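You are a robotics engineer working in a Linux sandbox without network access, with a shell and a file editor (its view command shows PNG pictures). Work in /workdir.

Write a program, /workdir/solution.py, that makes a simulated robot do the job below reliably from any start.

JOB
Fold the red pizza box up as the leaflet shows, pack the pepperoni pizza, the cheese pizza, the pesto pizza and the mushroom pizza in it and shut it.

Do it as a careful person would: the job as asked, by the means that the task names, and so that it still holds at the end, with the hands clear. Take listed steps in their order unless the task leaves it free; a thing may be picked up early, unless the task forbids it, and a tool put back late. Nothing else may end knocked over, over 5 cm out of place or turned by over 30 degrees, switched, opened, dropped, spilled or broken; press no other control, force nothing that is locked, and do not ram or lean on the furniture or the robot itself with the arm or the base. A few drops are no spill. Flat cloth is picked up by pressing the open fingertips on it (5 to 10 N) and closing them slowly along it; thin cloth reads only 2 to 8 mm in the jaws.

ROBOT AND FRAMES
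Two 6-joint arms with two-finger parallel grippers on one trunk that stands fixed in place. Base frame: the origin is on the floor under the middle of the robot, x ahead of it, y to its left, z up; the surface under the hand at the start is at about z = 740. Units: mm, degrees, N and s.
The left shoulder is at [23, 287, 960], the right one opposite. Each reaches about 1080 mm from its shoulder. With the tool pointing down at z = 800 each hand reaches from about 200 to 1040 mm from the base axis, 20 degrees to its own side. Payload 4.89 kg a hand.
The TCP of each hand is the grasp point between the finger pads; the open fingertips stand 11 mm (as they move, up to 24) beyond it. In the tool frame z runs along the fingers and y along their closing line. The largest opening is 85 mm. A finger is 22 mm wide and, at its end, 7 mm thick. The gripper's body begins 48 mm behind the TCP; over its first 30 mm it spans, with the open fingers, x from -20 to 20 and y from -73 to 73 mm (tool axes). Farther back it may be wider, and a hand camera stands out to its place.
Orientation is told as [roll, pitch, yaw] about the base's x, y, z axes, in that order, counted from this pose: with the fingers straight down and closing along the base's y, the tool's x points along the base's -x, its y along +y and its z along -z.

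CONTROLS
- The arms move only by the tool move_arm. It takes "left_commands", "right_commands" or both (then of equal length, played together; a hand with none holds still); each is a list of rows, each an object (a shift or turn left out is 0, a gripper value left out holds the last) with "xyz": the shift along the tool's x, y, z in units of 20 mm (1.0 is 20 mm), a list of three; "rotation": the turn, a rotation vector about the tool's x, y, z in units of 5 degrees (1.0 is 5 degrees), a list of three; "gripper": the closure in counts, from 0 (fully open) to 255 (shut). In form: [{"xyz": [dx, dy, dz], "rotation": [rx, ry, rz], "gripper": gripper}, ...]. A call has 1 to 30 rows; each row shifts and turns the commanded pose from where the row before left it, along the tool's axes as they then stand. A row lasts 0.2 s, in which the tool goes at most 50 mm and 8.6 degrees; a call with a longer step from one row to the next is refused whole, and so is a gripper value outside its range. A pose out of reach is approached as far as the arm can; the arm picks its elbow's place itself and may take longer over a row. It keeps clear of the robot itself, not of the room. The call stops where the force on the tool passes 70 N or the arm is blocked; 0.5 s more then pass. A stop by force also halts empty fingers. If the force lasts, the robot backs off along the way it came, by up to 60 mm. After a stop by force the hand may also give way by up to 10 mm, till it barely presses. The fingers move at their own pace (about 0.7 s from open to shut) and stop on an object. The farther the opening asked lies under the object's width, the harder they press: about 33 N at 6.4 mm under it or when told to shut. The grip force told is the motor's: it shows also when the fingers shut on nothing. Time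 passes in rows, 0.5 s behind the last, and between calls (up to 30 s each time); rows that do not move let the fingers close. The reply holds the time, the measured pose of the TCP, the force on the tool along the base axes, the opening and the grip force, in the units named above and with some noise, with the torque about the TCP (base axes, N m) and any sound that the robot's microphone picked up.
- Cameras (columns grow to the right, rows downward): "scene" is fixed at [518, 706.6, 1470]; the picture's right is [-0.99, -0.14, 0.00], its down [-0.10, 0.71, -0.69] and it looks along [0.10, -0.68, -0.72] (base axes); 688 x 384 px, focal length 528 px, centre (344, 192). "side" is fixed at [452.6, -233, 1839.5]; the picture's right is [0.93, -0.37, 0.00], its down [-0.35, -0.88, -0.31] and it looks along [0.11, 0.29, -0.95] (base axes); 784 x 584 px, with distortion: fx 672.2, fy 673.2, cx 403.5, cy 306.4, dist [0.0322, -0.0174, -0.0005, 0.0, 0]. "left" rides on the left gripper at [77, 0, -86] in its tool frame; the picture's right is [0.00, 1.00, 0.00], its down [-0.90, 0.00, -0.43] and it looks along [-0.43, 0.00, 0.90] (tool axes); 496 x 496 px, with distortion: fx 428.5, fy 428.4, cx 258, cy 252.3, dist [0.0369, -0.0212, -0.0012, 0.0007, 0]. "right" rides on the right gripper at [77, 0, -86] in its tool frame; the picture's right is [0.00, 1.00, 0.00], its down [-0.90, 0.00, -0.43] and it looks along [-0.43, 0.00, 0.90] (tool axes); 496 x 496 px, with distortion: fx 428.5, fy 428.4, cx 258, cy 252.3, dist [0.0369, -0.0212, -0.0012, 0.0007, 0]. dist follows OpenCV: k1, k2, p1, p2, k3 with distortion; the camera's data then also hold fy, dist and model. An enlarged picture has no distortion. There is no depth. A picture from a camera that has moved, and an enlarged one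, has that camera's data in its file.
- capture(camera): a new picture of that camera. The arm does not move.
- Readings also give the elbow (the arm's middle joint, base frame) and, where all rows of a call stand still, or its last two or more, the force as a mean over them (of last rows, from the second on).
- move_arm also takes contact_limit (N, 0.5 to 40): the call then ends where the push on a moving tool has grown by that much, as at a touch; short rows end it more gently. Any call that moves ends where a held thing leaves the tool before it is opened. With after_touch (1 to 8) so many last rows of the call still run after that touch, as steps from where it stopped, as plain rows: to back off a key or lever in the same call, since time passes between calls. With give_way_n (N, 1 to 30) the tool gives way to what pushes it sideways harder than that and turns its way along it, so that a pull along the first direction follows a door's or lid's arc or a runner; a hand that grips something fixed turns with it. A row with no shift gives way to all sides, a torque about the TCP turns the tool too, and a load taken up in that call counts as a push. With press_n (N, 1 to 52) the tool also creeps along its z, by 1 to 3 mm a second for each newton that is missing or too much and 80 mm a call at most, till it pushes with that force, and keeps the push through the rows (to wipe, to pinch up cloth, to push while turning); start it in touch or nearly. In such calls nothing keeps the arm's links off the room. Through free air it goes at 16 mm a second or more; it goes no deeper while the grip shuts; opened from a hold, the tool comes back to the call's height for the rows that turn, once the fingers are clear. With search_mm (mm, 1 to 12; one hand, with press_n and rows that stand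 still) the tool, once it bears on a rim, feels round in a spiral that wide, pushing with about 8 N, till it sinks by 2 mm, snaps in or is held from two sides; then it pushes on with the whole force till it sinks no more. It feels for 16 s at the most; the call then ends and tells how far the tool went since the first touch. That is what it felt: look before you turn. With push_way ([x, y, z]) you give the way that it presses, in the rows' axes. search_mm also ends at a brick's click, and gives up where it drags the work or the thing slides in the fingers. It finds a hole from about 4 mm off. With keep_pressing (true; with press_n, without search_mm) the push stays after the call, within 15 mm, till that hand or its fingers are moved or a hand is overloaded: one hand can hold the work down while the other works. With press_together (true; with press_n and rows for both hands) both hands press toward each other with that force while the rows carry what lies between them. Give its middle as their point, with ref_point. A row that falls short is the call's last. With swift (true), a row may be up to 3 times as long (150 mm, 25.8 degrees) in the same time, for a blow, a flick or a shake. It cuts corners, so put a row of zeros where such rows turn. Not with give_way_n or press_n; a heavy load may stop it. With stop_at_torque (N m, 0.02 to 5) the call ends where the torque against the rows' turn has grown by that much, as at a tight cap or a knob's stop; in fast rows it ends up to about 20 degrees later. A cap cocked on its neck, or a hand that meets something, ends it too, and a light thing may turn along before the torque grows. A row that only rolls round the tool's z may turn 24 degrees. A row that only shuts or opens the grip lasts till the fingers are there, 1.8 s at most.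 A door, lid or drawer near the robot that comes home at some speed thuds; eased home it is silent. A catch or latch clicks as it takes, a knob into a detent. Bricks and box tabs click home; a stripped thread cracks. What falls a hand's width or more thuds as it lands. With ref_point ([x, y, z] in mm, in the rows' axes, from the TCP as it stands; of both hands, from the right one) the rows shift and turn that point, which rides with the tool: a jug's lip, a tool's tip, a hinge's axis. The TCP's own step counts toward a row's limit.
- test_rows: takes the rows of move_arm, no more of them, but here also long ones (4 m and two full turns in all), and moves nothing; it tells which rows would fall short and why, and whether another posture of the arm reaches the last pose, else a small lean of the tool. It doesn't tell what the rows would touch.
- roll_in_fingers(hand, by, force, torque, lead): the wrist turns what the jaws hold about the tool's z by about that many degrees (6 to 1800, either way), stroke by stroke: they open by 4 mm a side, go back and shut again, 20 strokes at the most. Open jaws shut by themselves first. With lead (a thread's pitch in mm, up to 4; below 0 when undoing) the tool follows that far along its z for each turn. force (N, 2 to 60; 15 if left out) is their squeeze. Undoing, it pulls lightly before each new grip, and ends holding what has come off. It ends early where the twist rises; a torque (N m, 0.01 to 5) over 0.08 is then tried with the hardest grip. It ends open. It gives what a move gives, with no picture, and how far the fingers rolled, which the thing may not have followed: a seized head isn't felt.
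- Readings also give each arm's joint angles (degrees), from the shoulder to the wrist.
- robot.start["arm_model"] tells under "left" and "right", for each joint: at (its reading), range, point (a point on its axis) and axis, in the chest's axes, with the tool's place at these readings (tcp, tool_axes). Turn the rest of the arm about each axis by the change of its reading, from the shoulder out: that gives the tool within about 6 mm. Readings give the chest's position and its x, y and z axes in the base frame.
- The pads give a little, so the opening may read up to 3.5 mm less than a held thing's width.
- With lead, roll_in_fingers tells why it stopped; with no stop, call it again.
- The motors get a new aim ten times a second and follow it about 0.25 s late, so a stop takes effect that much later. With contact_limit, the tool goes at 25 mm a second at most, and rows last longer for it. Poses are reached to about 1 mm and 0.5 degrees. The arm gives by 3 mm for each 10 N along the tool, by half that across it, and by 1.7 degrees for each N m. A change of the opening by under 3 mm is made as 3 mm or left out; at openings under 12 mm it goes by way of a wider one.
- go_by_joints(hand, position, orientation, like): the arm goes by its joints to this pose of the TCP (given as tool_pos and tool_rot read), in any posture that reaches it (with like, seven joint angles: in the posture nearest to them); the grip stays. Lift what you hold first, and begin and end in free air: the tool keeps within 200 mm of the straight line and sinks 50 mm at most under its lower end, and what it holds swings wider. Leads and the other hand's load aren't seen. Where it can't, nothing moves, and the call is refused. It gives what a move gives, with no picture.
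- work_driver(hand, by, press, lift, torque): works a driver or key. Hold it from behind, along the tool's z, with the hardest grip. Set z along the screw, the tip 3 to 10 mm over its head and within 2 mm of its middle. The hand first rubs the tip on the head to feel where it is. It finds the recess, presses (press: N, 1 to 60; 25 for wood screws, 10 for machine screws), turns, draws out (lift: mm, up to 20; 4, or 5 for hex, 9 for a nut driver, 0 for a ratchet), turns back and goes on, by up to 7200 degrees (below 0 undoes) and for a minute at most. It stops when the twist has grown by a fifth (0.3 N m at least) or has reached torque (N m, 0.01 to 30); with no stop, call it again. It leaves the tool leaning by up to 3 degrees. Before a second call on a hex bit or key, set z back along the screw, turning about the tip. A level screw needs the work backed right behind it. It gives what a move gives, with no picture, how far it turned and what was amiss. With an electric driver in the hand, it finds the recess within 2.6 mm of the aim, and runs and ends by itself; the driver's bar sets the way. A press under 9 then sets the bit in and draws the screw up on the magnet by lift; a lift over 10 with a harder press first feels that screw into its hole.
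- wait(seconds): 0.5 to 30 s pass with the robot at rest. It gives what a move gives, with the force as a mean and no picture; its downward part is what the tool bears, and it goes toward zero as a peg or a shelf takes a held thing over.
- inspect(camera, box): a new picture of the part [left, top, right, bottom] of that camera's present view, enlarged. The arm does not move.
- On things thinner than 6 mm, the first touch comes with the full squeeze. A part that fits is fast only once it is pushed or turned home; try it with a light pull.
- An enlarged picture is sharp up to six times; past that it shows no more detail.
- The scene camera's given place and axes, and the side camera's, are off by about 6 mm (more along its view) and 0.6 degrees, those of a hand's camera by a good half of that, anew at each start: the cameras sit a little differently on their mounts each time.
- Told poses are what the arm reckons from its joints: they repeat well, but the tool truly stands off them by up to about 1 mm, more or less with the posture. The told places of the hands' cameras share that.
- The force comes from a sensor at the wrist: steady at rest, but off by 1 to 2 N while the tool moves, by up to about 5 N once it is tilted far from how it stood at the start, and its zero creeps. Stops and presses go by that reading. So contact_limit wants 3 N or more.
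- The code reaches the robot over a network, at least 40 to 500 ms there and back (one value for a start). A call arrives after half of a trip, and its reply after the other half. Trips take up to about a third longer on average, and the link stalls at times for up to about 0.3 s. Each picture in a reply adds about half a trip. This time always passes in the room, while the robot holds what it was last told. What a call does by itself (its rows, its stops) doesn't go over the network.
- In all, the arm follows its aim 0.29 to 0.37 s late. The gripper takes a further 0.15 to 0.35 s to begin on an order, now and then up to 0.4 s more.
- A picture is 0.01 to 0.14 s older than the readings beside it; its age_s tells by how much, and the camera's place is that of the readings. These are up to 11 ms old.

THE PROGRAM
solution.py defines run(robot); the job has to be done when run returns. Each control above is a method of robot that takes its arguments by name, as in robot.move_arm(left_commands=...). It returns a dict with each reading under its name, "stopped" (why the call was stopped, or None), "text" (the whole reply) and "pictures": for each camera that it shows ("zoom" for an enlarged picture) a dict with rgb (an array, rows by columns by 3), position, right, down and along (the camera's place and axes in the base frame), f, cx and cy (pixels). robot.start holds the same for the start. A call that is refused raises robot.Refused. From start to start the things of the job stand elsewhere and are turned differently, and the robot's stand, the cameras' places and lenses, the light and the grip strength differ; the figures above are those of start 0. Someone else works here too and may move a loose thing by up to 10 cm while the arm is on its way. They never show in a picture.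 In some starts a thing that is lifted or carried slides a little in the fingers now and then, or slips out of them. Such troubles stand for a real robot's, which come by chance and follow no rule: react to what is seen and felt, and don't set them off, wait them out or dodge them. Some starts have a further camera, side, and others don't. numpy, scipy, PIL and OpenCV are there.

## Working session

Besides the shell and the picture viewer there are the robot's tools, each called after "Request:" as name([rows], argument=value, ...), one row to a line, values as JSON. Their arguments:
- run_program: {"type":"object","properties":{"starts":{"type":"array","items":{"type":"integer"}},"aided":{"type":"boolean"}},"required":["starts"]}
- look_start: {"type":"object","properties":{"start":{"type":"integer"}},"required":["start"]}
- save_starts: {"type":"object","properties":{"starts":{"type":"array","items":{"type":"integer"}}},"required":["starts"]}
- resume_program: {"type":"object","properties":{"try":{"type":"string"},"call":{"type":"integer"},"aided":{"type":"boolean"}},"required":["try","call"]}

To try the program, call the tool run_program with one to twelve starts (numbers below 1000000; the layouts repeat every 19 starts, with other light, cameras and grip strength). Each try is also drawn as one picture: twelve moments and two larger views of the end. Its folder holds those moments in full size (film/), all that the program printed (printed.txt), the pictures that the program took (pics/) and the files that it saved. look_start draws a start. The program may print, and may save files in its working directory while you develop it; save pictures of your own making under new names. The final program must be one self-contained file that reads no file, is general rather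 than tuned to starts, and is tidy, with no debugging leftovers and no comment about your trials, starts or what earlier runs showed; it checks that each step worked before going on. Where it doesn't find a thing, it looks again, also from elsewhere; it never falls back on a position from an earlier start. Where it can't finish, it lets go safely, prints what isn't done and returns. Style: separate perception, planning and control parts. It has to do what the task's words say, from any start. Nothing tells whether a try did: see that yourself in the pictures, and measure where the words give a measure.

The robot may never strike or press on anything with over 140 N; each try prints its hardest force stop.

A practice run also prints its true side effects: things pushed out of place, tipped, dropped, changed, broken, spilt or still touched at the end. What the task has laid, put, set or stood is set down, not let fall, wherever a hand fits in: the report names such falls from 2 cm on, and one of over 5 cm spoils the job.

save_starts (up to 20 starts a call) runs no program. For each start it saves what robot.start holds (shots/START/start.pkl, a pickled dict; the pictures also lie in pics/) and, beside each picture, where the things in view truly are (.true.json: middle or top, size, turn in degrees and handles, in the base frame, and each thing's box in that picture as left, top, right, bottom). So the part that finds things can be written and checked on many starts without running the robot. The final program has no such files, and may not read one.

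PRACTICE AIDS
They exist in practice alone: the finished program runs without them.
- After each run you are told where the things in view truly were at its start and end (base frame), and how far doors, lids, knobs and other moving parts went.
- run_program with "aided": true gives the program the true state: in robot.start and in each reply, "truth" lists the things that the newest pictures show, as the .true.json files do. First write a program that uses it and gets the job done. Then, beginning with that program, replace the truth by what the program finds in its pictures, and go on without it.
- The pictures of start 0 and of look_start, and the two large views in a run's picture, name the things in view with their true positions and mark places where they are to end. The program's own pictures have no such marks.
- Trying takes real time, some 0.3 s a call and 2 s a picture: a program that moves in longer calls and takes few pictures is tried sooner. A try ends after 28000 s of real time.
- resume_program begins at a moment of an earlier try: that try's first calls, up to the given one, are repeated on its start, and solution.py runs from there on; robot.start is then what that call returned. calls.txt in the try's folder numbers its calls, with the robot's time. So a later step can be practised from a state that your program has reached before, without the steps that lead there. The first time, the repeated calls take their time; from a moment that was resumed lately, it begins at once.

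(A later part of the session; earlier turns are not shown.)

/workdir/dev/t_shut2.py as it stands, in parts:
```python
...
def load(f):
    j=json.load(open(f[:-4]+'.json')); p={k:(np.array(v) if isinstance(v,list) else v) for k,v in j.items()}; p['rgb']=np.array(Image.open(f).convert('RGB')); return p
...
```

```bash
cd /workdir && cmp solution.py dev/solution_085.py && echo same && ls runs | tail -15 && wc -l solution.py && for d in runs/085_start*; do echo "== $d $(wc -l < $d/calls.txt)"; cat $d/printed.txt | head -40; done
```

```text
same
084_start270
084_start271
084_start273
085_start274
085_start277
085_start278
085_start279
085_start280
085_start282
085_start283
085_start285
085_start287
085_start289
085_start291
085_start296
1741 solution.py
== runs/085_start274 423
The box is folded, packed and shut.
== runs/085_start277 390
The box is folded, packed and shut.
== runs/085_start278 470
The box is folded, packed and shut.
== runs/085_start279 382
The box is folded, packed and shut.
== runs/085_start280 420
The box is folded, packed and shut.
== runs/085_start282 383
The box is folded, packed and shut.
== runs/085_start283 381
The box is folded, packed and shut.
== runs/085_start285 402
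The box is folded, packed and shut.
== runs/085_start287 406
The box is folded, packed and shut.
== runs/085_start289 388
The box is folded, packed and shut.
== runs/085_start291 397
The box is folded, packed and shut.
== runs/085_start296 395
The box is folded, packed and shut.
```

View /workdir/runs/085_start296/film.png

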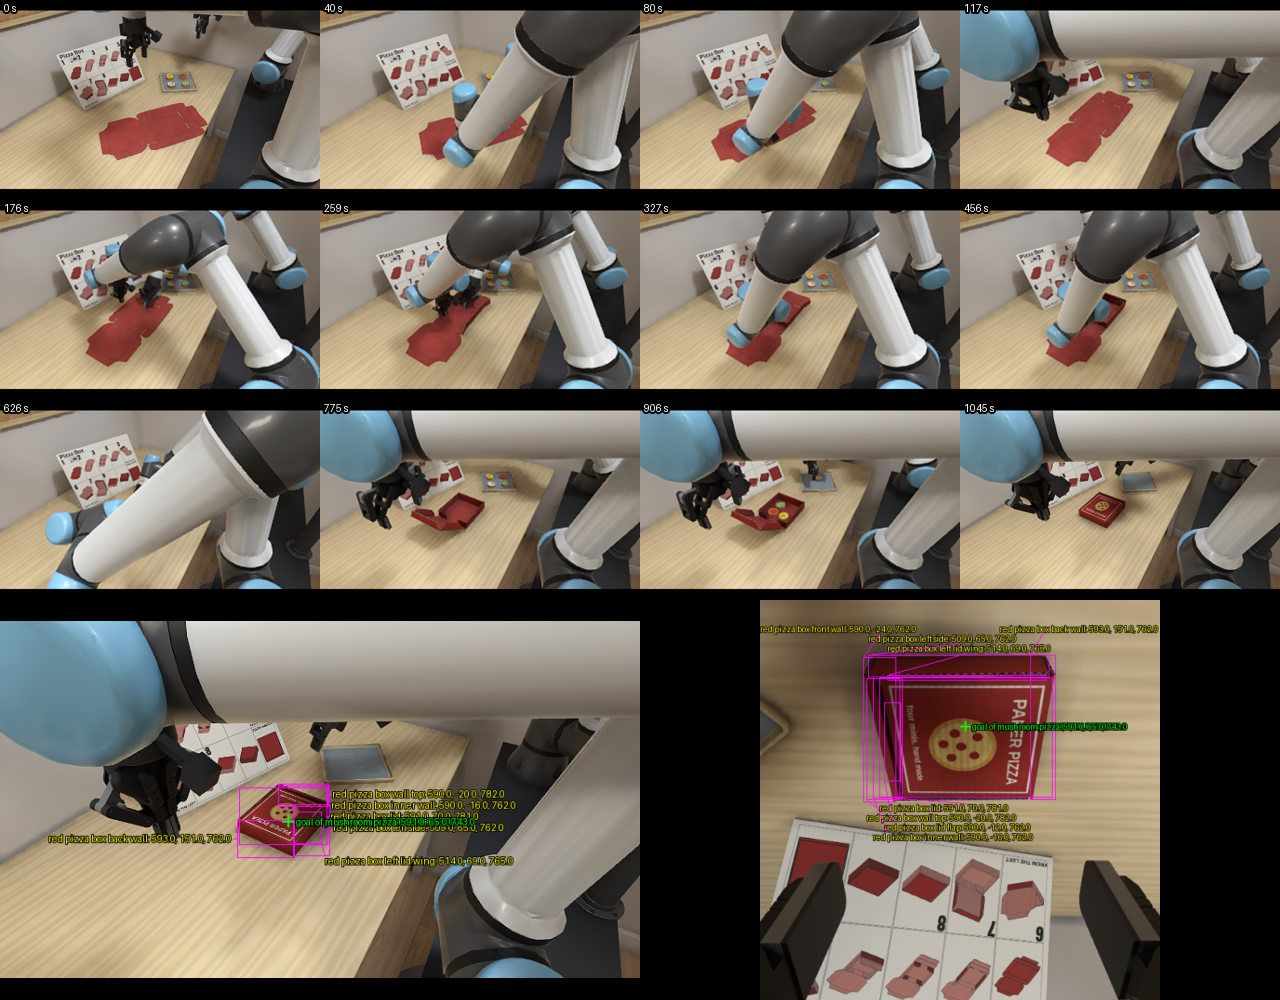

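View /workdir/runs/085_start278/film.png

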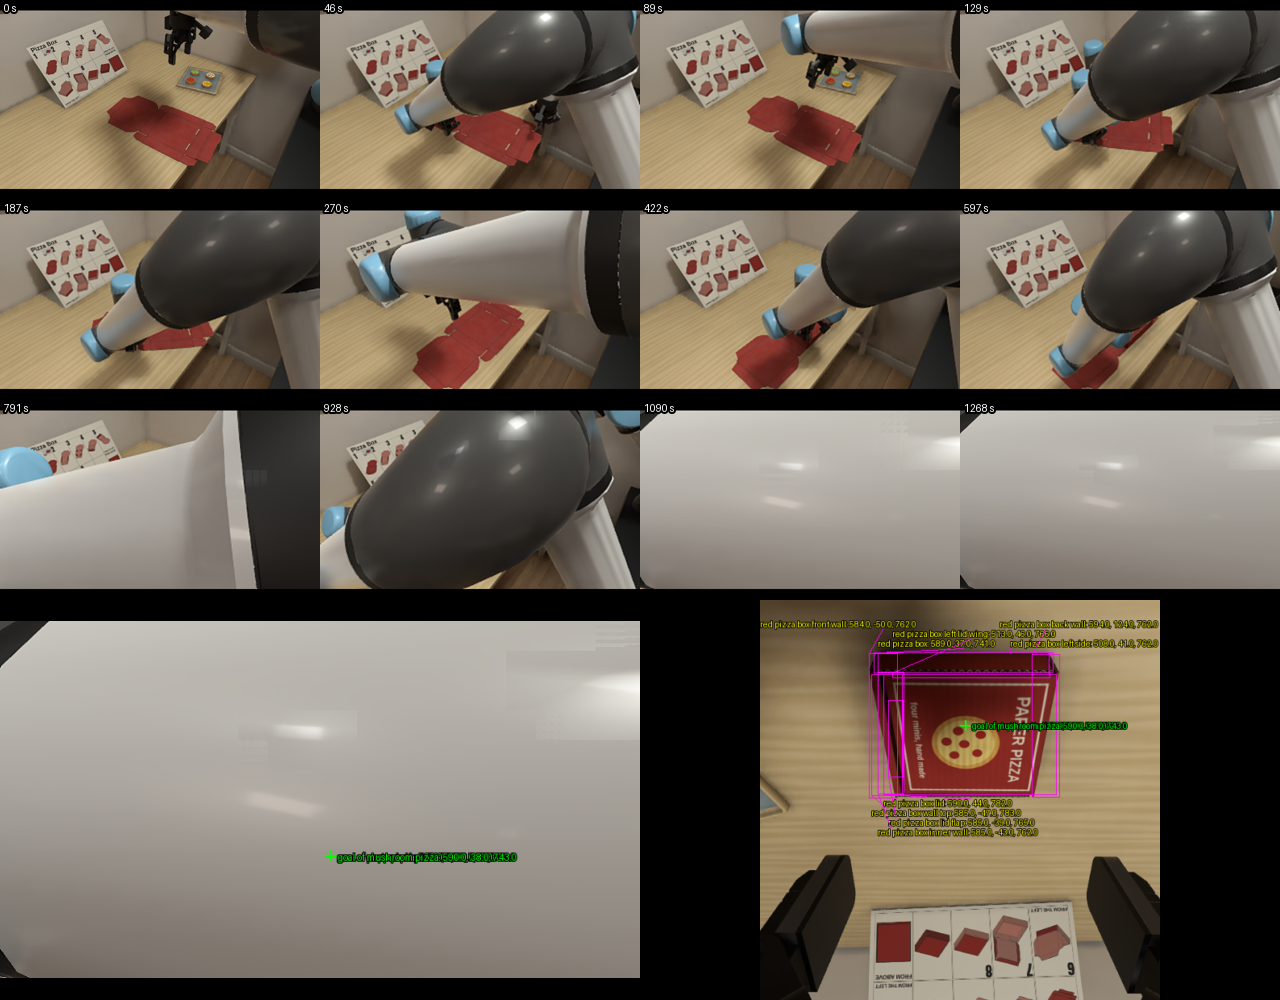

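```bash
cd /workdir && ls runs/085_start278 && head -8 runs/085_start278/calls.txt | cut -c1-300 && for d in runs/085_start*; do echo "== $d"; grep -i -c -E "slip|left the tool|leaves|thud|drop|fell" $d/calls.txt; done; cat runs/085_start*/calls.txt | sed -E 's/[-0-9.]+/N/g' | cut -c1-120 | sort | uniq -c | sort -rn | head -30
```

```text
calls.txt
film
film.png
pics
printed.txt
solution.py
1 2.6 s move_arm
2 2.9 s capture
3 3.3 s capture
4 6.8 s move_arm
5 7.1 s capture
6 7.6 s capture
7 11.7 s move_arm
8 15.6 s move_arm
== runs/085_start274
0
== runs/085_start277
0
== runs/085_start278
0
== runs/085_start279
0
== runs/085_start280
0
== runs/085_start282
0
== runs/085_start283
0
== runs/085_start285
0
== runs/085_start287
0
== runs/085_start289
0
== runs/085_start291
0
== runs/085_start296
0
   3849 N N s move_arm
    807 N N s capture
    181 N N s wait
```

```bash
cd /workdir && grep -n -E "^(def|class) |^# " solution.py | sed -n 1,200p
```

```text
19:# ======================================================================================
20:# Geometry
21:# ======================================================================================
32:# A waypoint of a hand; opening (mm) and step (mm a row) may be left out.
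36:class Trouble(Exception):
40:def vec(*parts):
44:def cos_sin(angle):
48:def turn(axis, angle):
52:def wrap(angle):
56:def apart(points, other):
61:def sweep(start, end, step):
66:def tip_reach(opening):
71:def fingertip(x=0.0, side=0, opening=SHUT):
76:class Frame:
94:def camera_pose(target, distance, yaw=0.0, tilt=0.0, opening=None):
101:# ======================================================================================
102:# Box model: x to the right, y toward the lid, origin on the table under the box's floor
103:# ======================================================================================
116:# A panel turns up about its crease (a point on it) and reaches from there along way.
120:def _mirrored(half):
124:def _blank():
157:class Box:
191:# ======================================================================================
192:# Perception
193:# ======================================================================================
200:class View:
256:def sample(image, pixels):
261:def _edge_marks():
276:def place_marks(box, panels, points):
286:def match_edges(view, box, reach):
314:def agreement(views, box):
320:def rough_fit(views, box, creases=(), loose=True):
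335:# spread: the standard errors of x, y, yaw and the bends; support: matched marks in each view.
339:def fit_box(views, box, creases=(), loose=True, learn_seat=False):
370:class TableMap:
424:# glow: the log of how much lighter than the crust it is; slack: the worst match that counts.
432:# How a pizza lies: the middle of its top, whether the topping is up, its tilt, and the yaw of the tilt's axis.
436:def level_grid(middle, span):
441:def find_pizzas(view, middle, span):
467:def find_stray(view, middle, span, others):
485:def on_tray(view, top):
490:# ======================================================================================
491:# Planning: where to look
492:# ======================================================================================
498:# Spots on the table (x, y) for the left and the right camera; each round looks elsewhere.
501:# Views that tell a camera's seat: the spot along the blank, distance, yaw and tilt.
506:def wrist_span(hand, pose):
510:def within_reach(hand, pose):
518:def lifted(hand, pose, height):
523:def view_from(hand, target, distance, yaw=0.0, tilt=15.0, opening=85.0):
527:def view_down(hand, target, distance):
539:# ======================================================================================
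540:# Planning: sliding the flat blank to where both hands can work on it
541:# ======================================================================================
543:# Two shut grippers cage the blank by inner corners on its opposite flanks (+1 right, -1 left):
544:# the notch between back ear and wing, or the nook between front ear and inner wall.
545:# entry leads from the finger's spot in the corner to where it is set down on the table.
555:def cage_pose(frame, hand, cage, out=0.0, up=0.0):
561:def stretch(cage, frame):
565:def cage_suits(room, cage, frame, out=0.0):
572:def crowding(room, frame, wanted):
577:def slide_route(start, goal, detour):
588:def plan_slide(room, start, cages):
606:# ======================================================================================
607:# Planning: the folds, in the box's frame
608:# ======================================================================================
610:def leaning(hand, lean):
615:def pin_pose(frame, hand, y, height):
621:class EdgeLift:
659:def side_lift(frame, s):
663:def front_lift(frame):
667:def back_lift(frame):
671:def side_pose(frame, s, angle, y=45.0, up=0.0):
681:def ear_pose(frame, s, end, angle, height=14.0):
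690:def front_pose(frame, y, z, step=6.0):
694:def front_roll_path(frame):
715:def wall_pinch_pose(frame, y, z, opening, tilt=0.0, asked=None, step=None):
721:def wall_gather_path(frame):
733:def lid_carry_pose(frame, radius, angle):
740:def lid_axes(slope):
746:def lid_crease(slope):
751:def wing_pose(frame, s, slope, at, roll, opening, tool_point=None, tilt=0.0):
765:def wing_pinch_pose(frame, s, slope, angle, opening=3.0, up=126.0, radius=24.0):
775:def wing_straddle_pose(frame, s, slope, out, height, roll, opening, up=128.0):
781:def wing_squeeze_path(frame, s, slope):
791:def flap_pinch_pose(frame, slope, angle, opening=3.0, radius=9.0, raised=0.0):
803:def lid_push_pose(frame, slope, up, off=SKIN):
811:def back_stop_pose(frame, y, z):
815:def front_hold_pose(frame, y, z):
819:def lid_press_pose(frame, gap, up, opening, tilt=8.0, off=0.0):
826:def flap_tuck_pose(frame, gap, angle, inward=0.0, opening=50.0, radius=18.0):
836:# ======================================================================================
837:# Planning: the pizzas
838:# ======================================================================================
849:def pizza_pose(top, yaw, above=0.0, opening=None):
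854:def place_of(frame, name):
858:def over_wall(frame, top):
863:def off_wall(frame, point):
872:def next_pizza(frame, pizzas, astray):
883:def plan_grip(is_free, top, liked, turns, failed):
894:def carry_path(frame, top, yaw, place, inside):
907:def turning_pose(frame, spot, height, lean, flank=0, opening=None):
916:# ======================================================================================
917:# Control
918:# ======================================================================================
920:# mm a newton: away from the shoulder, across that, and up.
926:class Arms:
1086:# ======================================================================================
1087:# The job
1088:# ======================================================================================
1101:class Job:
1730:def run(robot):
```

```bash
cd /workdir && sed -n 1086,1215p solution.py && grep -n "    def " solution.py | sed -n '/Job/,$p' | head -5; awk 'NR>1100 && /    def /{print NR": "$0}' solution.py; ls runs/085_start278/pics | head -8; for d in runs/085_start*; do echo "$d $(grep -c capture $d/calls.txt) $(ls $d/pics/*.png 2>/dev/null| wc -l) $(tail -1 $d/calls.txt)"; done
```

```text
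# ======================================================================================
# The job
# ======================================================================================

TRIES = 3
TABLE_HEIGHT = 740.0
SIDES = {"right side": 1, "left side": -1}
WINGS = {"left wing": -1, "right wing": 1}
EAR_FLARE = -10.0       # how the ears stand once their side has been bent over
SHUT_LID = {"back wall": 87.0, "lid": 93.0, **dict.fromkeys(["flap", *WINGS], 90.0)}
OPEN_LIDS = [{"back wall": wall, "lid": lid} for wall, lid in
             ((87, 88), (87, 80), (87, 70), (87, 55), (87, 30), (70, 55), (50, 55), (50, 30), (45, 0))]
PIN_FORCE, LIGHT_PIN_FORCE = 48.0, 30.0


class Job:
    """The steps of the leaflet, each followed by a look or a feel whether it worked."""

    def __init__(self, robot):
        self.arms = Arms(robot)
        self.seats = {hand: np.zeros(6) for hand in HANDS}
        self.table = TABLE_HEIGHT
        self.box = None
        self.views = []         # the views of the last look at the box
        self.pizzas = {}        # where each pizza was last seen or held
        self.astray = None      # the pizza that was reached for and is not yet set in its place
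        self.carrying = False
        self.pins = {}          # the hands that press on the box, and the y at which they do

    @property
    def frame(self):
        return self.box.frame

    # ---- looking ----------------------------------------------------------------------

    def view(self, hand, pose=None):
        if pose is not None:
            self.arms.move(hand, [pose])
        return View(self.arms.picture(hand), self.seats[hand])

    def park(self, hand):
        self.arms.move(hand, [PARKED[hand]])

    def survey(self):
        """Finds the flat blank and charts the table around it."""
        views = []
        for spots in SURVEYS:
            self.arms.move_together({hand: [view_from(hand, vec(*spot, self.table), 600.0, tilt=10.0)]
                                     for hand, spot in zip(HANDS, spots)})
            views += [self.view(hand) for hand in HANDS]
            chart = TableMap(views, self.table)
            self.box, seen = chart.find_blank()
            if seen > 0.75 and len(views) > len(HANDS):
                return chart
        raise Trouble("the flat box is not to be seen")

    def learn_seat(self, hand):
        """Fits the flat blank and the seat of the hand's camera to views from all round."""
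        views = [self.view(hand, view_from(hand, self.frame.to_base((0, y, 0)), distance, yaw, tilt))
                 for y, distance, yaw, tilt in SEAT_VIEWS]
        fit = fit_box(views, rough_fit(views[2:3], self.box), learn_seat=True)
        if min(fit.support) < 25 or sum(fit.support) < 400:
            return False
        self.box, self.seats[hand] = fit.box, fit.seat
        return True

    def look(self, hand, y, creases=(), distance=380.0, tilt=15.0, loose=True, guesses=()):
        """Brings the bends of these creases, and the place of a loose box, up to date.

        guesses are sets of bends to try besides the noted ones.
        """
        views = []
        for shift, yaw, more in ((0, 0, 0), (30, -25, -15), (-20, 25, 10)):
            target = self.frame.to_base((0, y + OWN_SIDE[hand] * shift, 0))
            views.append(self.view(hand, view_from(hand, target, distance, self.frame.yaw + yaw, tilt + more)))
            rough = max((rough_fit(views, self.box.bent(guess), creases, loose) for guess in ({}, *guesses)),
                        key=partial(agreement, views))
            fit = fit_box(views, rough, creases, loose)
            if (max(fit.support) > 40 or sum(fit.support) > 55) and fit.spread[:3].max() < 0.6:
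                seen = {name: fit.box.bends[name] for name, spread in zip(creases, fit.spread[3:]) if spread < 10.0}
                self.box, self.views = Box(fit.box.frame, {**self.box.bends, **seen}), views
                return
        raise Trouble("the box is not to be made out")

    def looks_otherwise(self, guesses):
        """Whether one of these sets of bends suits the last look better than the noted ones; if so, notes it."""
        noted = self.box
        self.box = max([noted, *map(noted.bent, guesses)], key=partial(agreement, self.views))
        return self.box is not noted

    # ---- pinning ----------------------------------------------------------------------

    def pin(self, hand, y, force):
        """Presses the box's floor onto the table with the hand's shut fingers."""
        arms = self.arms
        arms.move(hand, [pin_pose(self.frame, hand, y, height) for height in (200, 50, 9)])
        arms.zero_force(hand)
        self.pins[hand] = y
        if not arms.touch(hand, pin_pose(self.frame, hand, y, -5), 4.0):
            raise Trouble("the box's floor was not felt")
        arms.bear(hand, force * Z)

    def unpin(self, hand):
        self.arms.unload(hand)
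        y = self.pins.pop(hand)
        self.arms.move(hand, [pin_pose(self.frame, hand, y, height) for height in (25, 70, 200)])
        self.park(hand)

    # ---- laying the blank ready -------------------------------------------------------

    def lay_ready(self):
        """Slides the blank to lie across the table with its lid to the left."""
        failed = []
        for _ in range(3 * TRIES):
            chart = self.survey()
            self.park("right")
            if not self.learn_seat("left"):
                continue
            plan = plan_slide(chart.room(self.box), self.frame, [cage for cage in CAGES if cage not in failed])
            if plan is None:
                failed = []
            elif not self.reach_over(plan.cage):
                continue
            elif not self.slide(plan.cage, plan.route):
                failed.append(plan.cage)
            elif not plan.whole:
                failed = []
            elif self.lies_ready():
                return
        raise Trouble("the flat box could not be laid ready")
1104:     def __init__(self, robot):
1116:     def frame(self):
1121:     def view(self, hand, pose=None):
1126:     def park(self, hand):
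1129:     def survey(self):
1142:     def learn_seat(self, hand):
1152:     def look(self, hand, y, creases=(), distance=380.0, tilt=15.0, loose=True, guesses=()):
1170:     def looks_otherwise(self, guesses):
1178:     def pin(self, hand, y, force):
1188:     def unpin(self, hand):
1196:     def lay_ready(self):
1217:     def lead(self, cage, frames, out, up, **options):
1221:     def reach_over(self, cage):
1232:     def slide(self, cage, route):
1249:     def lies_ready(self):
1259:     def lift(self, hand, lift, thrust, angle):
1274:     def fold_sides(self):
1297:     def fold_ears(self, hand, end):
1314:     def fold_back_ears(self):
1318:     def fold_front_ears(self):
1325:     def roll_front_wall(self):
1349:     def lock_front_wall(self):
1371:     def press_wall_top(self, x):
1377:     def look_at_lid(self, creases=()):
1381:     def raise_back_wall(self):
1408:     def behind_lid(self, x):
1411:     def fold_wing(self, name, s):
1430:                 def astride(out, height, roll, opening, up=128.0, raised=0.0):
1433:                 def backing(roll, opening):
1455:     def fold_wings(self):
1459:     def fold_flap(self):
1482:     def sight_pizzas(self, spot, distance, span):
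1496:     def find_pizza(self, name):
1511:     def in_box(self, points, margin=0.0):
1514:     def plan_pick(self, name, view, lie, liked, failed):
1519:         def is_free(points):
1532:     def pick(self, top, yaw):
1546:     def holds_pizza(self):
1550:     def leave_pizza(self, opening=FREE_OPENING):
1555:     def carry(self, name, path):
1565:     def lower(self, top, yaw):
1576:     def transfer(self, name, top, yaw):
1589:     def set_aside(self, name, top, yaw, tilt):
1598:     def turn_over(self, name, top):
1614:     def move_pizza(self, name, free, failed):
1634:     def pack(self):
1650:     def swing_lid_over(self):
1663:     def tuck_flap(self):
1680:     def press_lid_home(self):
1689:     def shut(self):
1702:     def steps(self):
1715:     def let_go(self):
000_left.json
000_left.png
000_right.json
000_right.png
000_scene.json
000_scene.png
000_side.json
000_side.png
runs/085_start274 75 79 423 1115.2 s move_arm
runs/085_start277 62 66 390 1065.9 s move_arm
runs/085_start278 89 93 470 1267.8 s move_arm
runs/085_start279 61 65 382 1114.9 s move_arm
runs/085_start280 73 77 420 1182.1 s move_arm
runs/085_start282 61 65 383 1040.7 s move_arm
runs/085_start283 62 66 381 1006.8 s move_arm
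runs/085_start285 65 69 402 1100.2 s move_arm
runs/085_start287 65 69 406 1176.8 s move_arm
runs/085_start289 62 66 388 1029.9 s move_arm
runs/085_start291 67 71 397 1014.4 s move_arm
runs/085_start296 65 69 395 1045.3 s move_arm
```

```bash
cd /workdir && sed -n 1490,1741p solution.py
```

```text
            others = [top for name, top in self.pizzas.items() if name != self.astray]
            perch = vec(*spot[:2], self.table + WALL_TOP + PIZZA_HEIGHT)
            if lie := find_stray(view, level, span, others) or find_pizzas(view, perch, span).get(self.astray):
                found[self.astray], self.pizzas[self.astray] = lie, lie.top
        return view, found

    def find_pizza(self, name):
        """A close view from straight above the named pizza, and how it lies."""
        spots = [self.frame.to_base((x, y, 0)) for x, y in PIZZA_SEARCH]
        for spot in spots + [None]:
            for _ in range(TRIES):
                if name not in self.pizzas:
                    break
                guess = self.pizzas.pop(name)
                view, found = self.sight_pizzas(guess, 260.0, 130.0)
                if name in found and apart(found[name].top, guess) < (30.0 if found[name].upright else 15.0):
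                    return view, found[name]
            if spot is not None:
                self.sight_pizzas(spot, 520.0, 280.0)
        raise Trouble("the %s pizza is not to be seen" % name)

    def in_box(self, points, margin=0.0):
        return np.abs(self.frame.to_local(points)[..., :2]).max(axis=-1) < -INNER_WALL_Y - margin

    def plan_pick(self, name, view, lie, liked, failed):
        """The pizza's top at its true height, and the yaw at which to take it: along its axis if it leans."""
        ground, floor = (("card", CARD) if self.in_box(lie.top) else
                         ("tray", TRAY_FLOOR) if on_tray(view, lie.top) else ("table", 0.0))

        def is_free(points):
            free = self.in_box(points, 3.0) if ground == "card" else view.shows(ground, points)
            for other in set(self.pizzas) - {name}:
                free &= apart(points, self.pizzas[other]) > PIZZA_WIDTH / 2.0
            return free

        perched = lie.top[2] > self.table + WALL_TOP
        top = lie.top if perched else vec(*lie.top[:2], self.table + floor + PIZZA_HEIGHT)
        if lie.tilt:
            top = off_wall(self.frame, top)
            return top + 5.0 * Z, plan_grip(is_free, top, lie.axis - 90.0, (-15, 0, 15), failed)
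        return top, plan_grip(is_free, top, self.frame.yaw + liked, range(-90, 90, 10), failed)

    def pick(self, top, yaw):
        """Takes the pizza by its rim; tells whether it is in the fingers."""
        arms = self.arms
        arms.move("right", [pizza_pose(top, yaw, above, PICK_OPENING) for above in (80.0, 55.0)])
        if arms.touch("right", pizza_pose(top, yaw), 5.0, 2.5):
            arms.nudge("right", 0.5 * Z)
        if arms.pose("right").pos[2] < pizza_pose(top, yaw, GRIP_DEPTH - 2.5).pos[2]:
            arms.grip("right", 56.0)
            arms.grip("right", HOLD_OPENING)
            if self.holds_pizza():
                return True
        self.leave_pizza(PICK_OPENING)
        return False

    def holds_pizza(self):
        self.carrying = -2.0 < self.arms.opening("right") - PIZZA_WIDTH < 3.5
        return self.carrying

    def leave_pizza(self, opening=FREE_OPENING):
        self.arms.grip("right", opening)
        self.carrying = False
        self.arms.nudge("right", 70.0 * Z, 15.0)

    def carry(self, name, path):
        """Follows path for as long as the pizza stays in the fingers; tells whether it did."""
        for pose in path:
            self.arms.move("right", [pose], step=25.0, settle=0)
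            self.pizzas[name] = pose.pos
            if not self.holds_pizza():
                self.arms.nudge("right", 70.0 * Z, 20.0)
                return False
        return True

    def lower(self, top, yaw):
        """Lowers the held pizza until it rests; tells whether that is with its top near top."""
        arms = self.arms
        if arms.touch("right", pizza_pose(top, yaw, GRIP_DEPTH), step=3.0):
            return False
        for _ in range(TRIES):
            arms.touch("right", pizza_pose(top, yaw, -2.5))
            if arms.pose("right").pos[2] < pizza_pose(top, yaw, 2.0).pos[2]:
                break
        return True

    def transfer(self, name, top, yaw):
        """Sets the held pizza down in its place or, if that is blocked, where it was."""
        place = place_of(self.frame, name)
        path = carry_path(self.frame, top, yaw, place, self.in_box(top, 20.0))
        if not self.carry(name, path):
            return
        if self.lower(place, self.frame.yaw + 45.0):
            self.astray = None
            del self.pizzas[name]
        elif self.carry(name, path[::-1]):
            self.lower(top, yaw)
        self.leave_pizza()

    def set_aside(self, name, top, yaw, tilt):
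        """Sets the held pizza down before the box, leaning it if it would stay on its rim."""
        at = partial(turning_pose, self.frame, ASIDE)
        lean = -50.0 if tilt > 65 else 0.0
        if self.carry(name, [pizza_pose(vec(*top[:2], self.table + PIZZA_HEIGHT), yaw, HIGH + 5.0),
                             at(HIGH + 13.0, 0), at(35.0, lean)]):
            self.arms.touch("right", at(5.0, lean))
            self.leave_pizza()

    def turn_over(self, name, top):
        """Stands a face-down pizza on its rim, takes a new hold and lays it on its back."""
        arms, at = self.arms, partial(turning_pose, self.frame, self.frame.to_local(top))
        flat, standing = PIZZA_HEIGHT / 2.0, PIZZA_WIDTH / 2.0
        arms.move("right", [at(height, 35, 1, FREE_OPENING) for height in (120.0, standing)])
        for start, end, flank in ((flat, standing, 1), (standing, flat, -1)):
            arms.move("right", [at(standing, 35, flank)])
            arms.touch("right", at(start, 35, flank), 5.0)
            arms.grip("right", 56.0)
            arms.grip("right", HOLD_OPENING)
            if not self.carry(name, [at(standing + 7.0, lean, flank) for lean in (35, -10, -55)]):
                return
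            arms.touch("right", at(end - 3.0, -55, flank))
            arms.grip("right", 58.0)
        self.leave_pizza()

    def move_pizza(self, name, free, failed):
        """Takes the pizza one step on: to its place, or aside if that is taken or its topping is not up."""
        view, lie = self.find_pizza(name)
        if name != self.astray and apart(lie.top, place_of(self.frame, name)) <= OFF_PLACE:
            return
        self.astray = name
        if not lie.upright and not lie.tilt and apart(lie.top, self.frame.to_base(ASIDE)) < 10.0:
            self.turn_over(name, lie.top)
            return
        ready = free and lie.upright
        top, yaw = self.plan_pick(name, view, lie, 45.0 if ready else -35.0, failed)
        if not self.pick(top, yaw):
            failed.append(yaw)
            return
        failed.clear()
        if ready:
            self.transfer(name, top, yaw)
        else:
            self.set_aside(name, top, yaw, lie.tilt)

    def pack(self):
        """Moves pizzas until each was set down in its place and is seen to lie there."""
        self.park("left")
        self.unpin("right")
        failed = []
        for _ in range(8 * len(PLACES)):
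            self.look("right", 20, [], 420.0)
            self.sight_pizzas(self.frame.origin, 260.0, 130.0)
            name, free = next_pizza(self.frame, self.pizzas, self.astray)
            if name is None:
                return
            self.move_pizza(name, free, failed)
        raise Trouble("the %s pizza could not be packed" % name)

    # ---- shutting ---------------------------------------------------------------------

    def swing_lid_over(self):
        """The right hand holds the front wall down while the left one pushes the lid over."""
        arms, frame = self.arms, self.frame
        arms.move("right", [front_hold_pose(frame, y, z) for y, z in ((-130, 160), (-110, 110), (-87.8, 52))])
        arms.zero_force("right")
        if not arms.touch("right", front_hold_pose(frame, -87.8, 35), 4.0):
            raise Trouble("the front wall was not felt")
        arms.bear("right", 12.0 * Z)
        behind = lid_push_pose(frame, 30, 148)
        arms.move("left", [self.behind_lid(0), behind._replace(pos=behind.pos + frame.axes @ vec(0, 70, 40)), behind]
                  + [lid_push_pose(frame, a, np.interp(a, (95, 145), (148, 85))) for a in sweep(30, 150, 5)])
        arms.unload("right")

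    def tuck_flap(self):
        """The right hand takes the lid over and tucks its flap in; the left one backs the box."""
        arms, frame = self.arms, self.frame
        arms.move("right", [front_hold_pose(frame, -135, 110), front_hold_pose(frame, -125, 170)]
                  + [lid_press_pose(frame, gap, 128, 85, off=off) for gap, off in ((30, 50), (30, 5), (24, 0))])
        arms.move("left", [lid_push_pose(frame, 150, 85, 30), back_stop_pose(frame, 110, 80),
                           back_stop_pose(frame, 100, 33)])
        arms.move("right", [lid_press_pose(frame, gap, 128, 85) for gap in (19, 14)])
        arms.move("left", [back_stop_pose(frame, 88.3, 33)], step=5.0)
        arms.move("right", [lid_press_pose(frame, 14, 128, opening, 5) for opening in (75, 66, 58, 58, 58)]
                  + [flap_tuck_pose(frame, 14, 56)])
        arms.move("right", [flap_tuck_pose(frame, 14, a, 0.13 * (a - 56)) for a in sweep(56, 100, 5)])
        arms.move("right", [flap_tuck_pose(frame, gap, 100, 6.0) for gap in sweep(14, 8, 1)])
        arms.move("left", [back_stop_pose(frame, 92, 33)], step=2.0)
        arms.move("right", [flap_tuck_pose(frame, 8, 100), flap_tuck_pose(frame, 8, 85),
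                            lid_press_pose(frame, 8, 135, 64, 0)])

    def press_lid_home(self):
        arms, frame = self.arms, self.frame
        for gap in (5, 2, 0, -1):
            arms.move("right", [lid_press_pose(frame, gap, 135, 64, -6)])
        arms.wait(3.0)
        arms.move("right", [lid_press_pose(frame, 0, 135, 64, -6, off) for off in (10, 120)])
        arms.move("left", [back_stop_pose(frame, 100, 33), back_stop_pose(frame, 150, 150)])
        self.park("left")

    def shut(self):
        for _ in range(TRIES):
            self.look("right", 20, [], 420.0)
            self.swing_lid_over()
            self.tuck_flap()
            self.press_lid_home()
            self.box.bends.update(SHUT_LID)
            self.arms.wait(5.0)
            self.look("right", 0, [], 380.0, -20.0, guesses=OPEN_LIDS)
            if not self.looks_otherwise(OPEN_LIDS):
                return
        raise Trouble("the lid does not stay shut")

    def steps(self):
        return [("laying the box ready", self.lay_ready),
                ("folding the sides", self.fold_sides),
                ("folding the back ears", self.fold_back_ears),
                ("folding the front ears", self.fold_front_ears),
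                ("rolling the front wall", self.roll_front_wall),
                ("locking the front wall", self.lock_front_wall),
                ("raising the back wall", self.raise_back_wall),
                ("folding the lid's wings", self.fold_wings),
                ("folding the lid's flap", self.fold_flap),
                ("packing the pizzas", self.pack),
                ("shutting the lid", self.shut)]

    def let_go(self):
        """Leaves the work as it stands and takes both hands clear."""
        for hand in HANDS:
            try:
                if hand in self.pins:
                    self.unpin(hand)
                if hand == "right" and self.carrying:
                    pose = self.arms.aim[hand]
                    self.arms.touch(hand, pose._replace(pos=vec(*pose.pos[:2], self.table + 22.0)))
                    self.leave_pizza()
                self.arms.move(hand, [lifted(hand, self.arms.aim[hand], self.table + 300.0)], step=20.0)
            except (Trouble, self.arms.robot.Refused) as trouble:
                print("The %s hand could not be taken clear: %s." % (hand, trouble))


def run(robot):
    job = Job(robot)
    steps = job.steps()
    for index, (_, step) in enumerate(steps):
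        try:
            step()
        except (Trouble, robot.Refused) as trouble:
            print("Not done: %s; %s." % (", ".join(name for name, _ in steps[index:]), trouble))
            break
    else:
        print("The box is folded, packed and shut.")
    job.let_go()
```

```bash
cd /workdir && cat runs/085_start278/pics/000_right.json | head -c 600; echo; cat > /tmp/cnt.py <<'E'
import json,glob,os
import numpy as np
for d in sorted(glob.glob('runs/085_start*')):
    seq=[]
    for f in sorted(glob.glob(d+'/pics/*_right.json')):
        j=json.load(open(f))
        p=np.array(j['position']); a=np.array(j['along'])
        dist=(p[2]-755)/-a[2]
        t=p+a*dist
        if dist<300: seq.append((os.path.basename(f)[:3],int(t[0]),int(t[1])))
    print(d,len(seq),' '.join('%s(%d,%d)'%s for s in seq))
E
python3 /tmp/cnt.py
```

```text
{"position": [322.1, -393.7, 1121.1], "right": [-0.0004, 1.0, 0.0014], "down": [0.9031, -0.0002, 0.4294], "along": [0.4294, 0.0014, -0.9031], "f": 428.5, "cx": 258.0, "cy": 252.3, "fy": 428.4, "dist": [0.0369, -0.0212, -0.0012, 0.0007, 0], "model": "radial", "age_s": 0.036}
runs/085_start274 9 363(627,42) 371(461,-423) 388(627,42) 390(506,-497) 407(627,42) 409(536,-380) 426(627,42) 428(581,-452) 447(627,43)
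runs/085_start277 9 335(627,78) 339(584,-336) 356(626,78) 358(655,-286) 375(627,78) 377(534,-262) 394(627,78) 396(605,-214) 413(627,78)
runs/085_start278 12 402(630,42) 406(718,-297) 422(631,41) 424(639,-320) 436(626,40) 438(628,-321) 440(680,-335) 457(630,41) 459(740,-382) 475(629,41) 477(656,-405) 494(631,42)
runs/085_start279 9 323(635,39) 327(717,-326) 344(636,38) 346(715,-240) 363(635,38) 365(630,-331) 382(635,38) 384(626,-243) 402(634,39)
runs/085_start280 9 366(631,38) 370(493,-330) 387(631,38) 389(580,-327) 406(630,39) 408(489,-242) 424(630,39) 426(576,-239) 443(631,39)
runs/085_start282 9 328(630,38) 332(820,-291) 349(630,38) 351(734,-316) 368(631,37) 370(843,-374) 387(630,37) 389(759,-399) 406(631,39)
runs/085_start283 9 324(631,40) 328(800,-445) 345(630,40) 347(807,-359) 364(631,40) 366(712,-438) 383(630,40) 385(718,-352) 402(631,40)
runs/085_start285 12 333(628,90) 337(665,-300) 354(628,90) 356(688,-216) 372(628,91) 375(581,-275) 385(628,90) 387(579,-275) 389(679,-274) 406(628,90) 408(606,-193) 425(628,90)
runs/085_start287 9 346(626,33) 354(487,-462) 371(627,32) 373(571,-437) 390(627,33) 392(460,-379) 409(627,32) 411(544,-354) 428(627,32)
runs/085_start289 9 332(628,49) 336(811,-308) 353(629,49) 355(859,-252) 372(629,50) 374(753,-242) 391(628,49) 393(818,-184) 410(628,49)
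runs/085_start291 11 331(635,33) 335(827,-297) 352(635,34) 354(744,-264) 371(634,33) 373(792,-377) 390(634,33) 392(712,-345) 409(636,33) 415(604,2) 419(635,32)
runs/085_start296 12 326(631,68) 330(583,-337) 347(631,69) 349(656,-288) 366(630,69) 368(534,-265) 384(631,67) 386(606,-216) 397(630,69) 399(607,-215) 401(603,-313) 418(631,69)
```

```bash
cd /workdir && cat > /tmp/mont.py <<'E'
from PIL import Image, ImageDraw
rows=[('278',['422','424','436','438','440']),('285',['372','375','385','387','389']),('296',['384','386','397','399','401']),('291',['392','409','413','415','419'])]
import os,glob
S=310
im=Image.new('RGB',(5*S,len(rows)*S))
for r,(s,ns) in enumerate(rows):
    for c,n in enumerate(ns):
        f=f'runs/085_start{s}/pics/{n}_right.png'
        if not os.path.exists(f): continue
        p=Image.open(f).convert('RGB').resize((S,S))
        ImageDraw.Draw(p).text((4,4),f'{s}:{n}',fill=(255,255,0))
        im.paste(p,(c*S,r*S))
im.save('dev/final_retries.png')
E
python3 /tmp/mont.py; for s in 278 285 296 291; do echo $s; ls runs/085_start$s/pics/*.png | xargs -n1 basename | tail -24 | tr '\n' ' '; echo; done; echo; sed -n '395,420p' runs/085_start278/calls.txt | tr '\n' ';'; echo; sed -n '355,385p' runs/085_start296/calls.txt | tr '\n' ';'
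```

```text
278
371_left.png 384_left.png 393_left.png 399_right.png 402_right.png 404_right.png 406_right.png 420_right.png 422_right.png 424_right.png 434_right.png 436_right.png 438_right.png 440_right.png 455_right.png 457_right.png 459_right.png 473_right.png 475_right.png 477_right.png 492_right.png 494_right.png 496_right.png 525_right.png 
285
303_left.png 315_left.png 324_left.png 331_right.png 333_right.png 335_right.png 337_right.png 352_right.png 354_right.png 356_right.png 370_right.png 372_right.png 375_right.png 383_right.png 385_right.png 387_right.png 389_right.png 404_right.png 406_right.png 408_right.png 423_right.png 425_right.png 427_right.png 455_right.png 
296
296_left.png 308_left.png 317_left.png 324_right.png 326_right.png 328_right.png 330_right.png 345_right.png 347_right.png 349_right.png 363_right.png 366_right.png 368_right.png 382_right.png 384_right.png 386_right.png 395_right.png 397_right.png 399_right.png 401_right.png 416_right.png 418_right.png 420_right.png 448_right.png 
291
313_left.png 323_left.png 329_right.png 331_right.png 333_right.png 335_right.png 350_right.png 352_right.png 354_right.png 369_right.png 371_right.png 373_right.png 388_right.png 390_right.png 392_right.png 407_right.png 409_right.png 411_right.png 413_right.png 415_right.png 417_right.png 419_right.png 421_right.png 449_right.png 

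395 1087.3 s move_arm;396 1090.2 s move_arm;397 1092.5 s move_arm;398 1094.8 s move_arm;399 1097.5 s move_arm;400 1097.7 s capture;401 1100.1 s move_arm;402 1100.5 s capture;403 1104.1 s move_arm;404 1104.4 s capture;405 1106.9 s move_arm;406 1112.1 s move_arm;407 1114.6 s move_arm;408 1116.8 s move_arm;409 1118.1 s move_arm;410 1121.4 s move_arm;411 1122.5 s move_arm;412 1124.4 s move_arm;413 1128.1 s move_arm;414 1131.2 s move_arm;415 1133.5 s move_arm;416 1135.7 s move_arm;417 1138.4 s move_arm;418 1138.6 s capture;419 1141.0 s move_arm;420 1141.3 s capture;
355 948.8 s move_arm;356 950.6 s move_arm;357 954.2 s move_arm;358 957.0 s move_arm;359 959.4 s move_arm;360 961.5 s move_arm;361 964.1 s move_arm;362 964.2 s capture;363 966.5 s move_arm;364 966.6 s capture;365 968.8 s move_arm;366 968.9 s capture;367 974.1 s move_arm;368 976.5 s move_arm;369 978.5 s move_arm;370 980.1 s move_arm;371 986.9 s move_arm;372 991.4 s move_arm;373 993.2 s move_arm;374 998.4 s move_arm;375 1001.0 s move_arm;376 1002.5 s move_arm;377 1004.3 s move_arm;378 1006.7 s move_arm;379 1009.6 s move_arm;380 1012.0 s move_arm;381 1013.5 s move_arm;382 1015.7 s move_arm;383 1017.1 s move_arm;384 1018.5 s move_arm;385 1019.8 s move_arm;
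```

View /workdir/dev/final_retries.png

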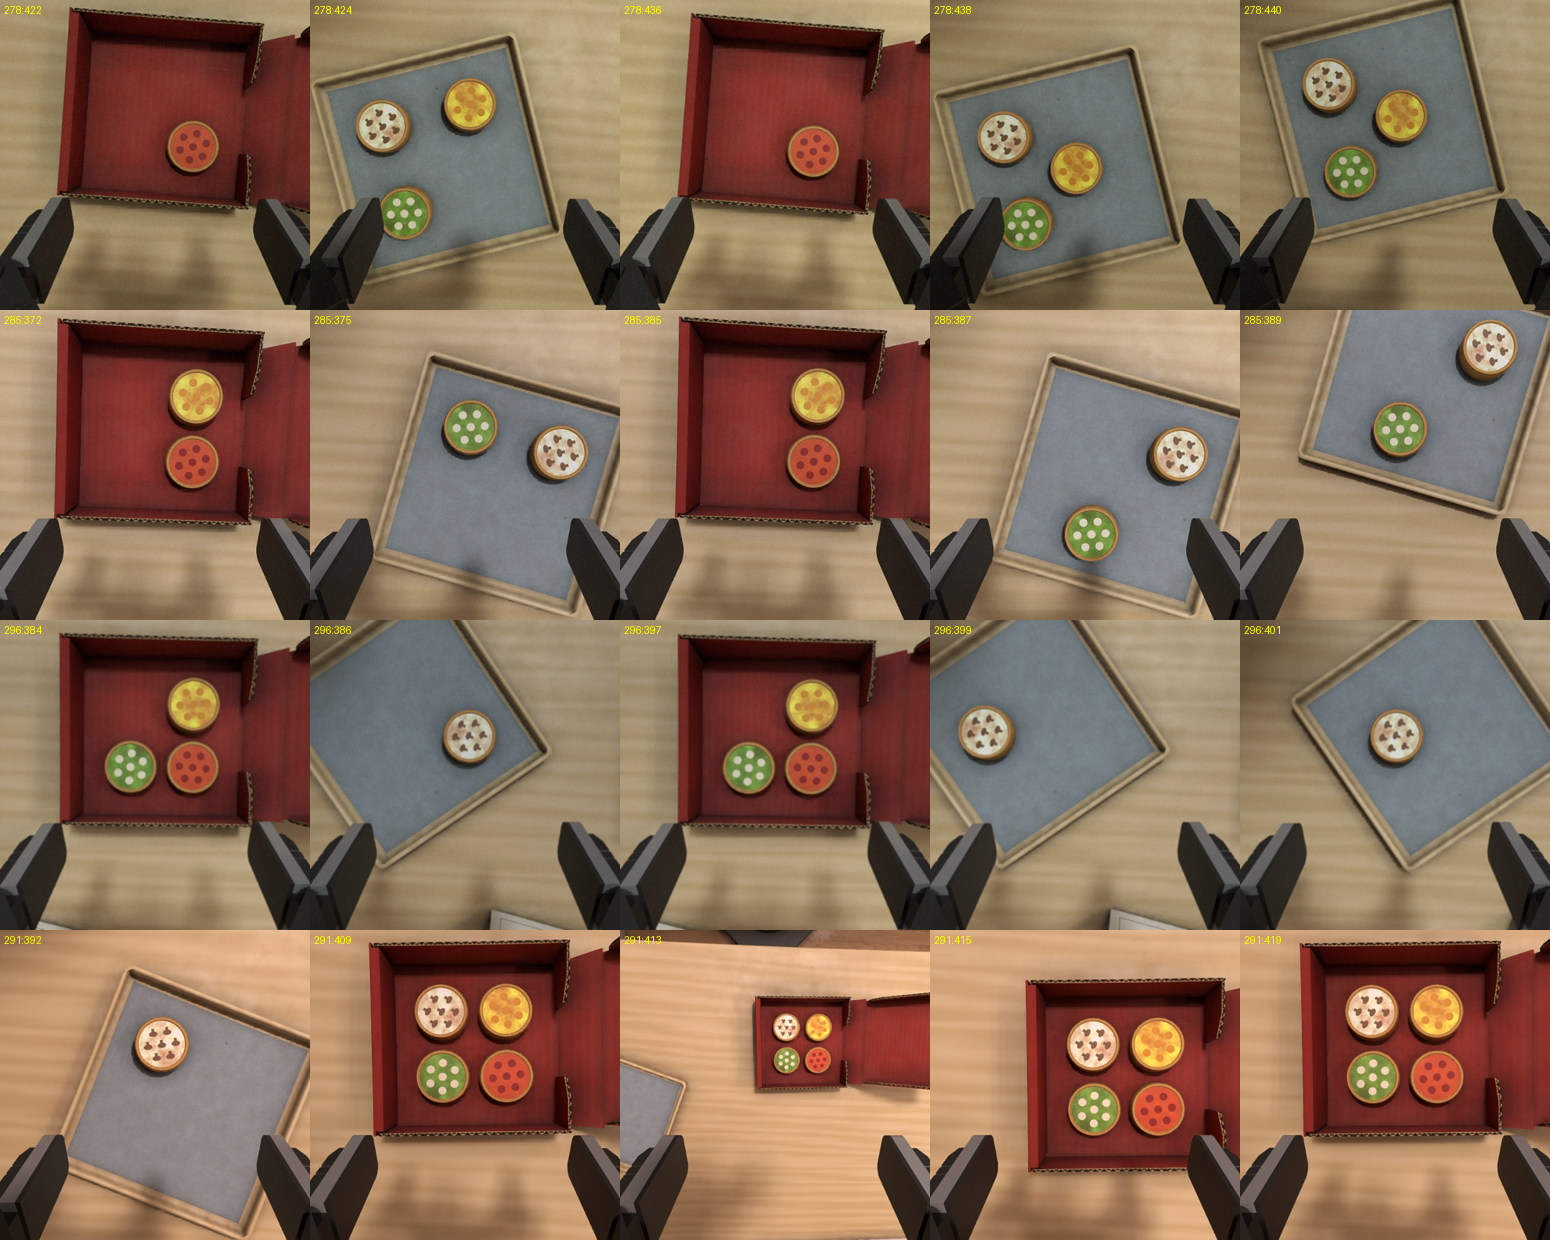

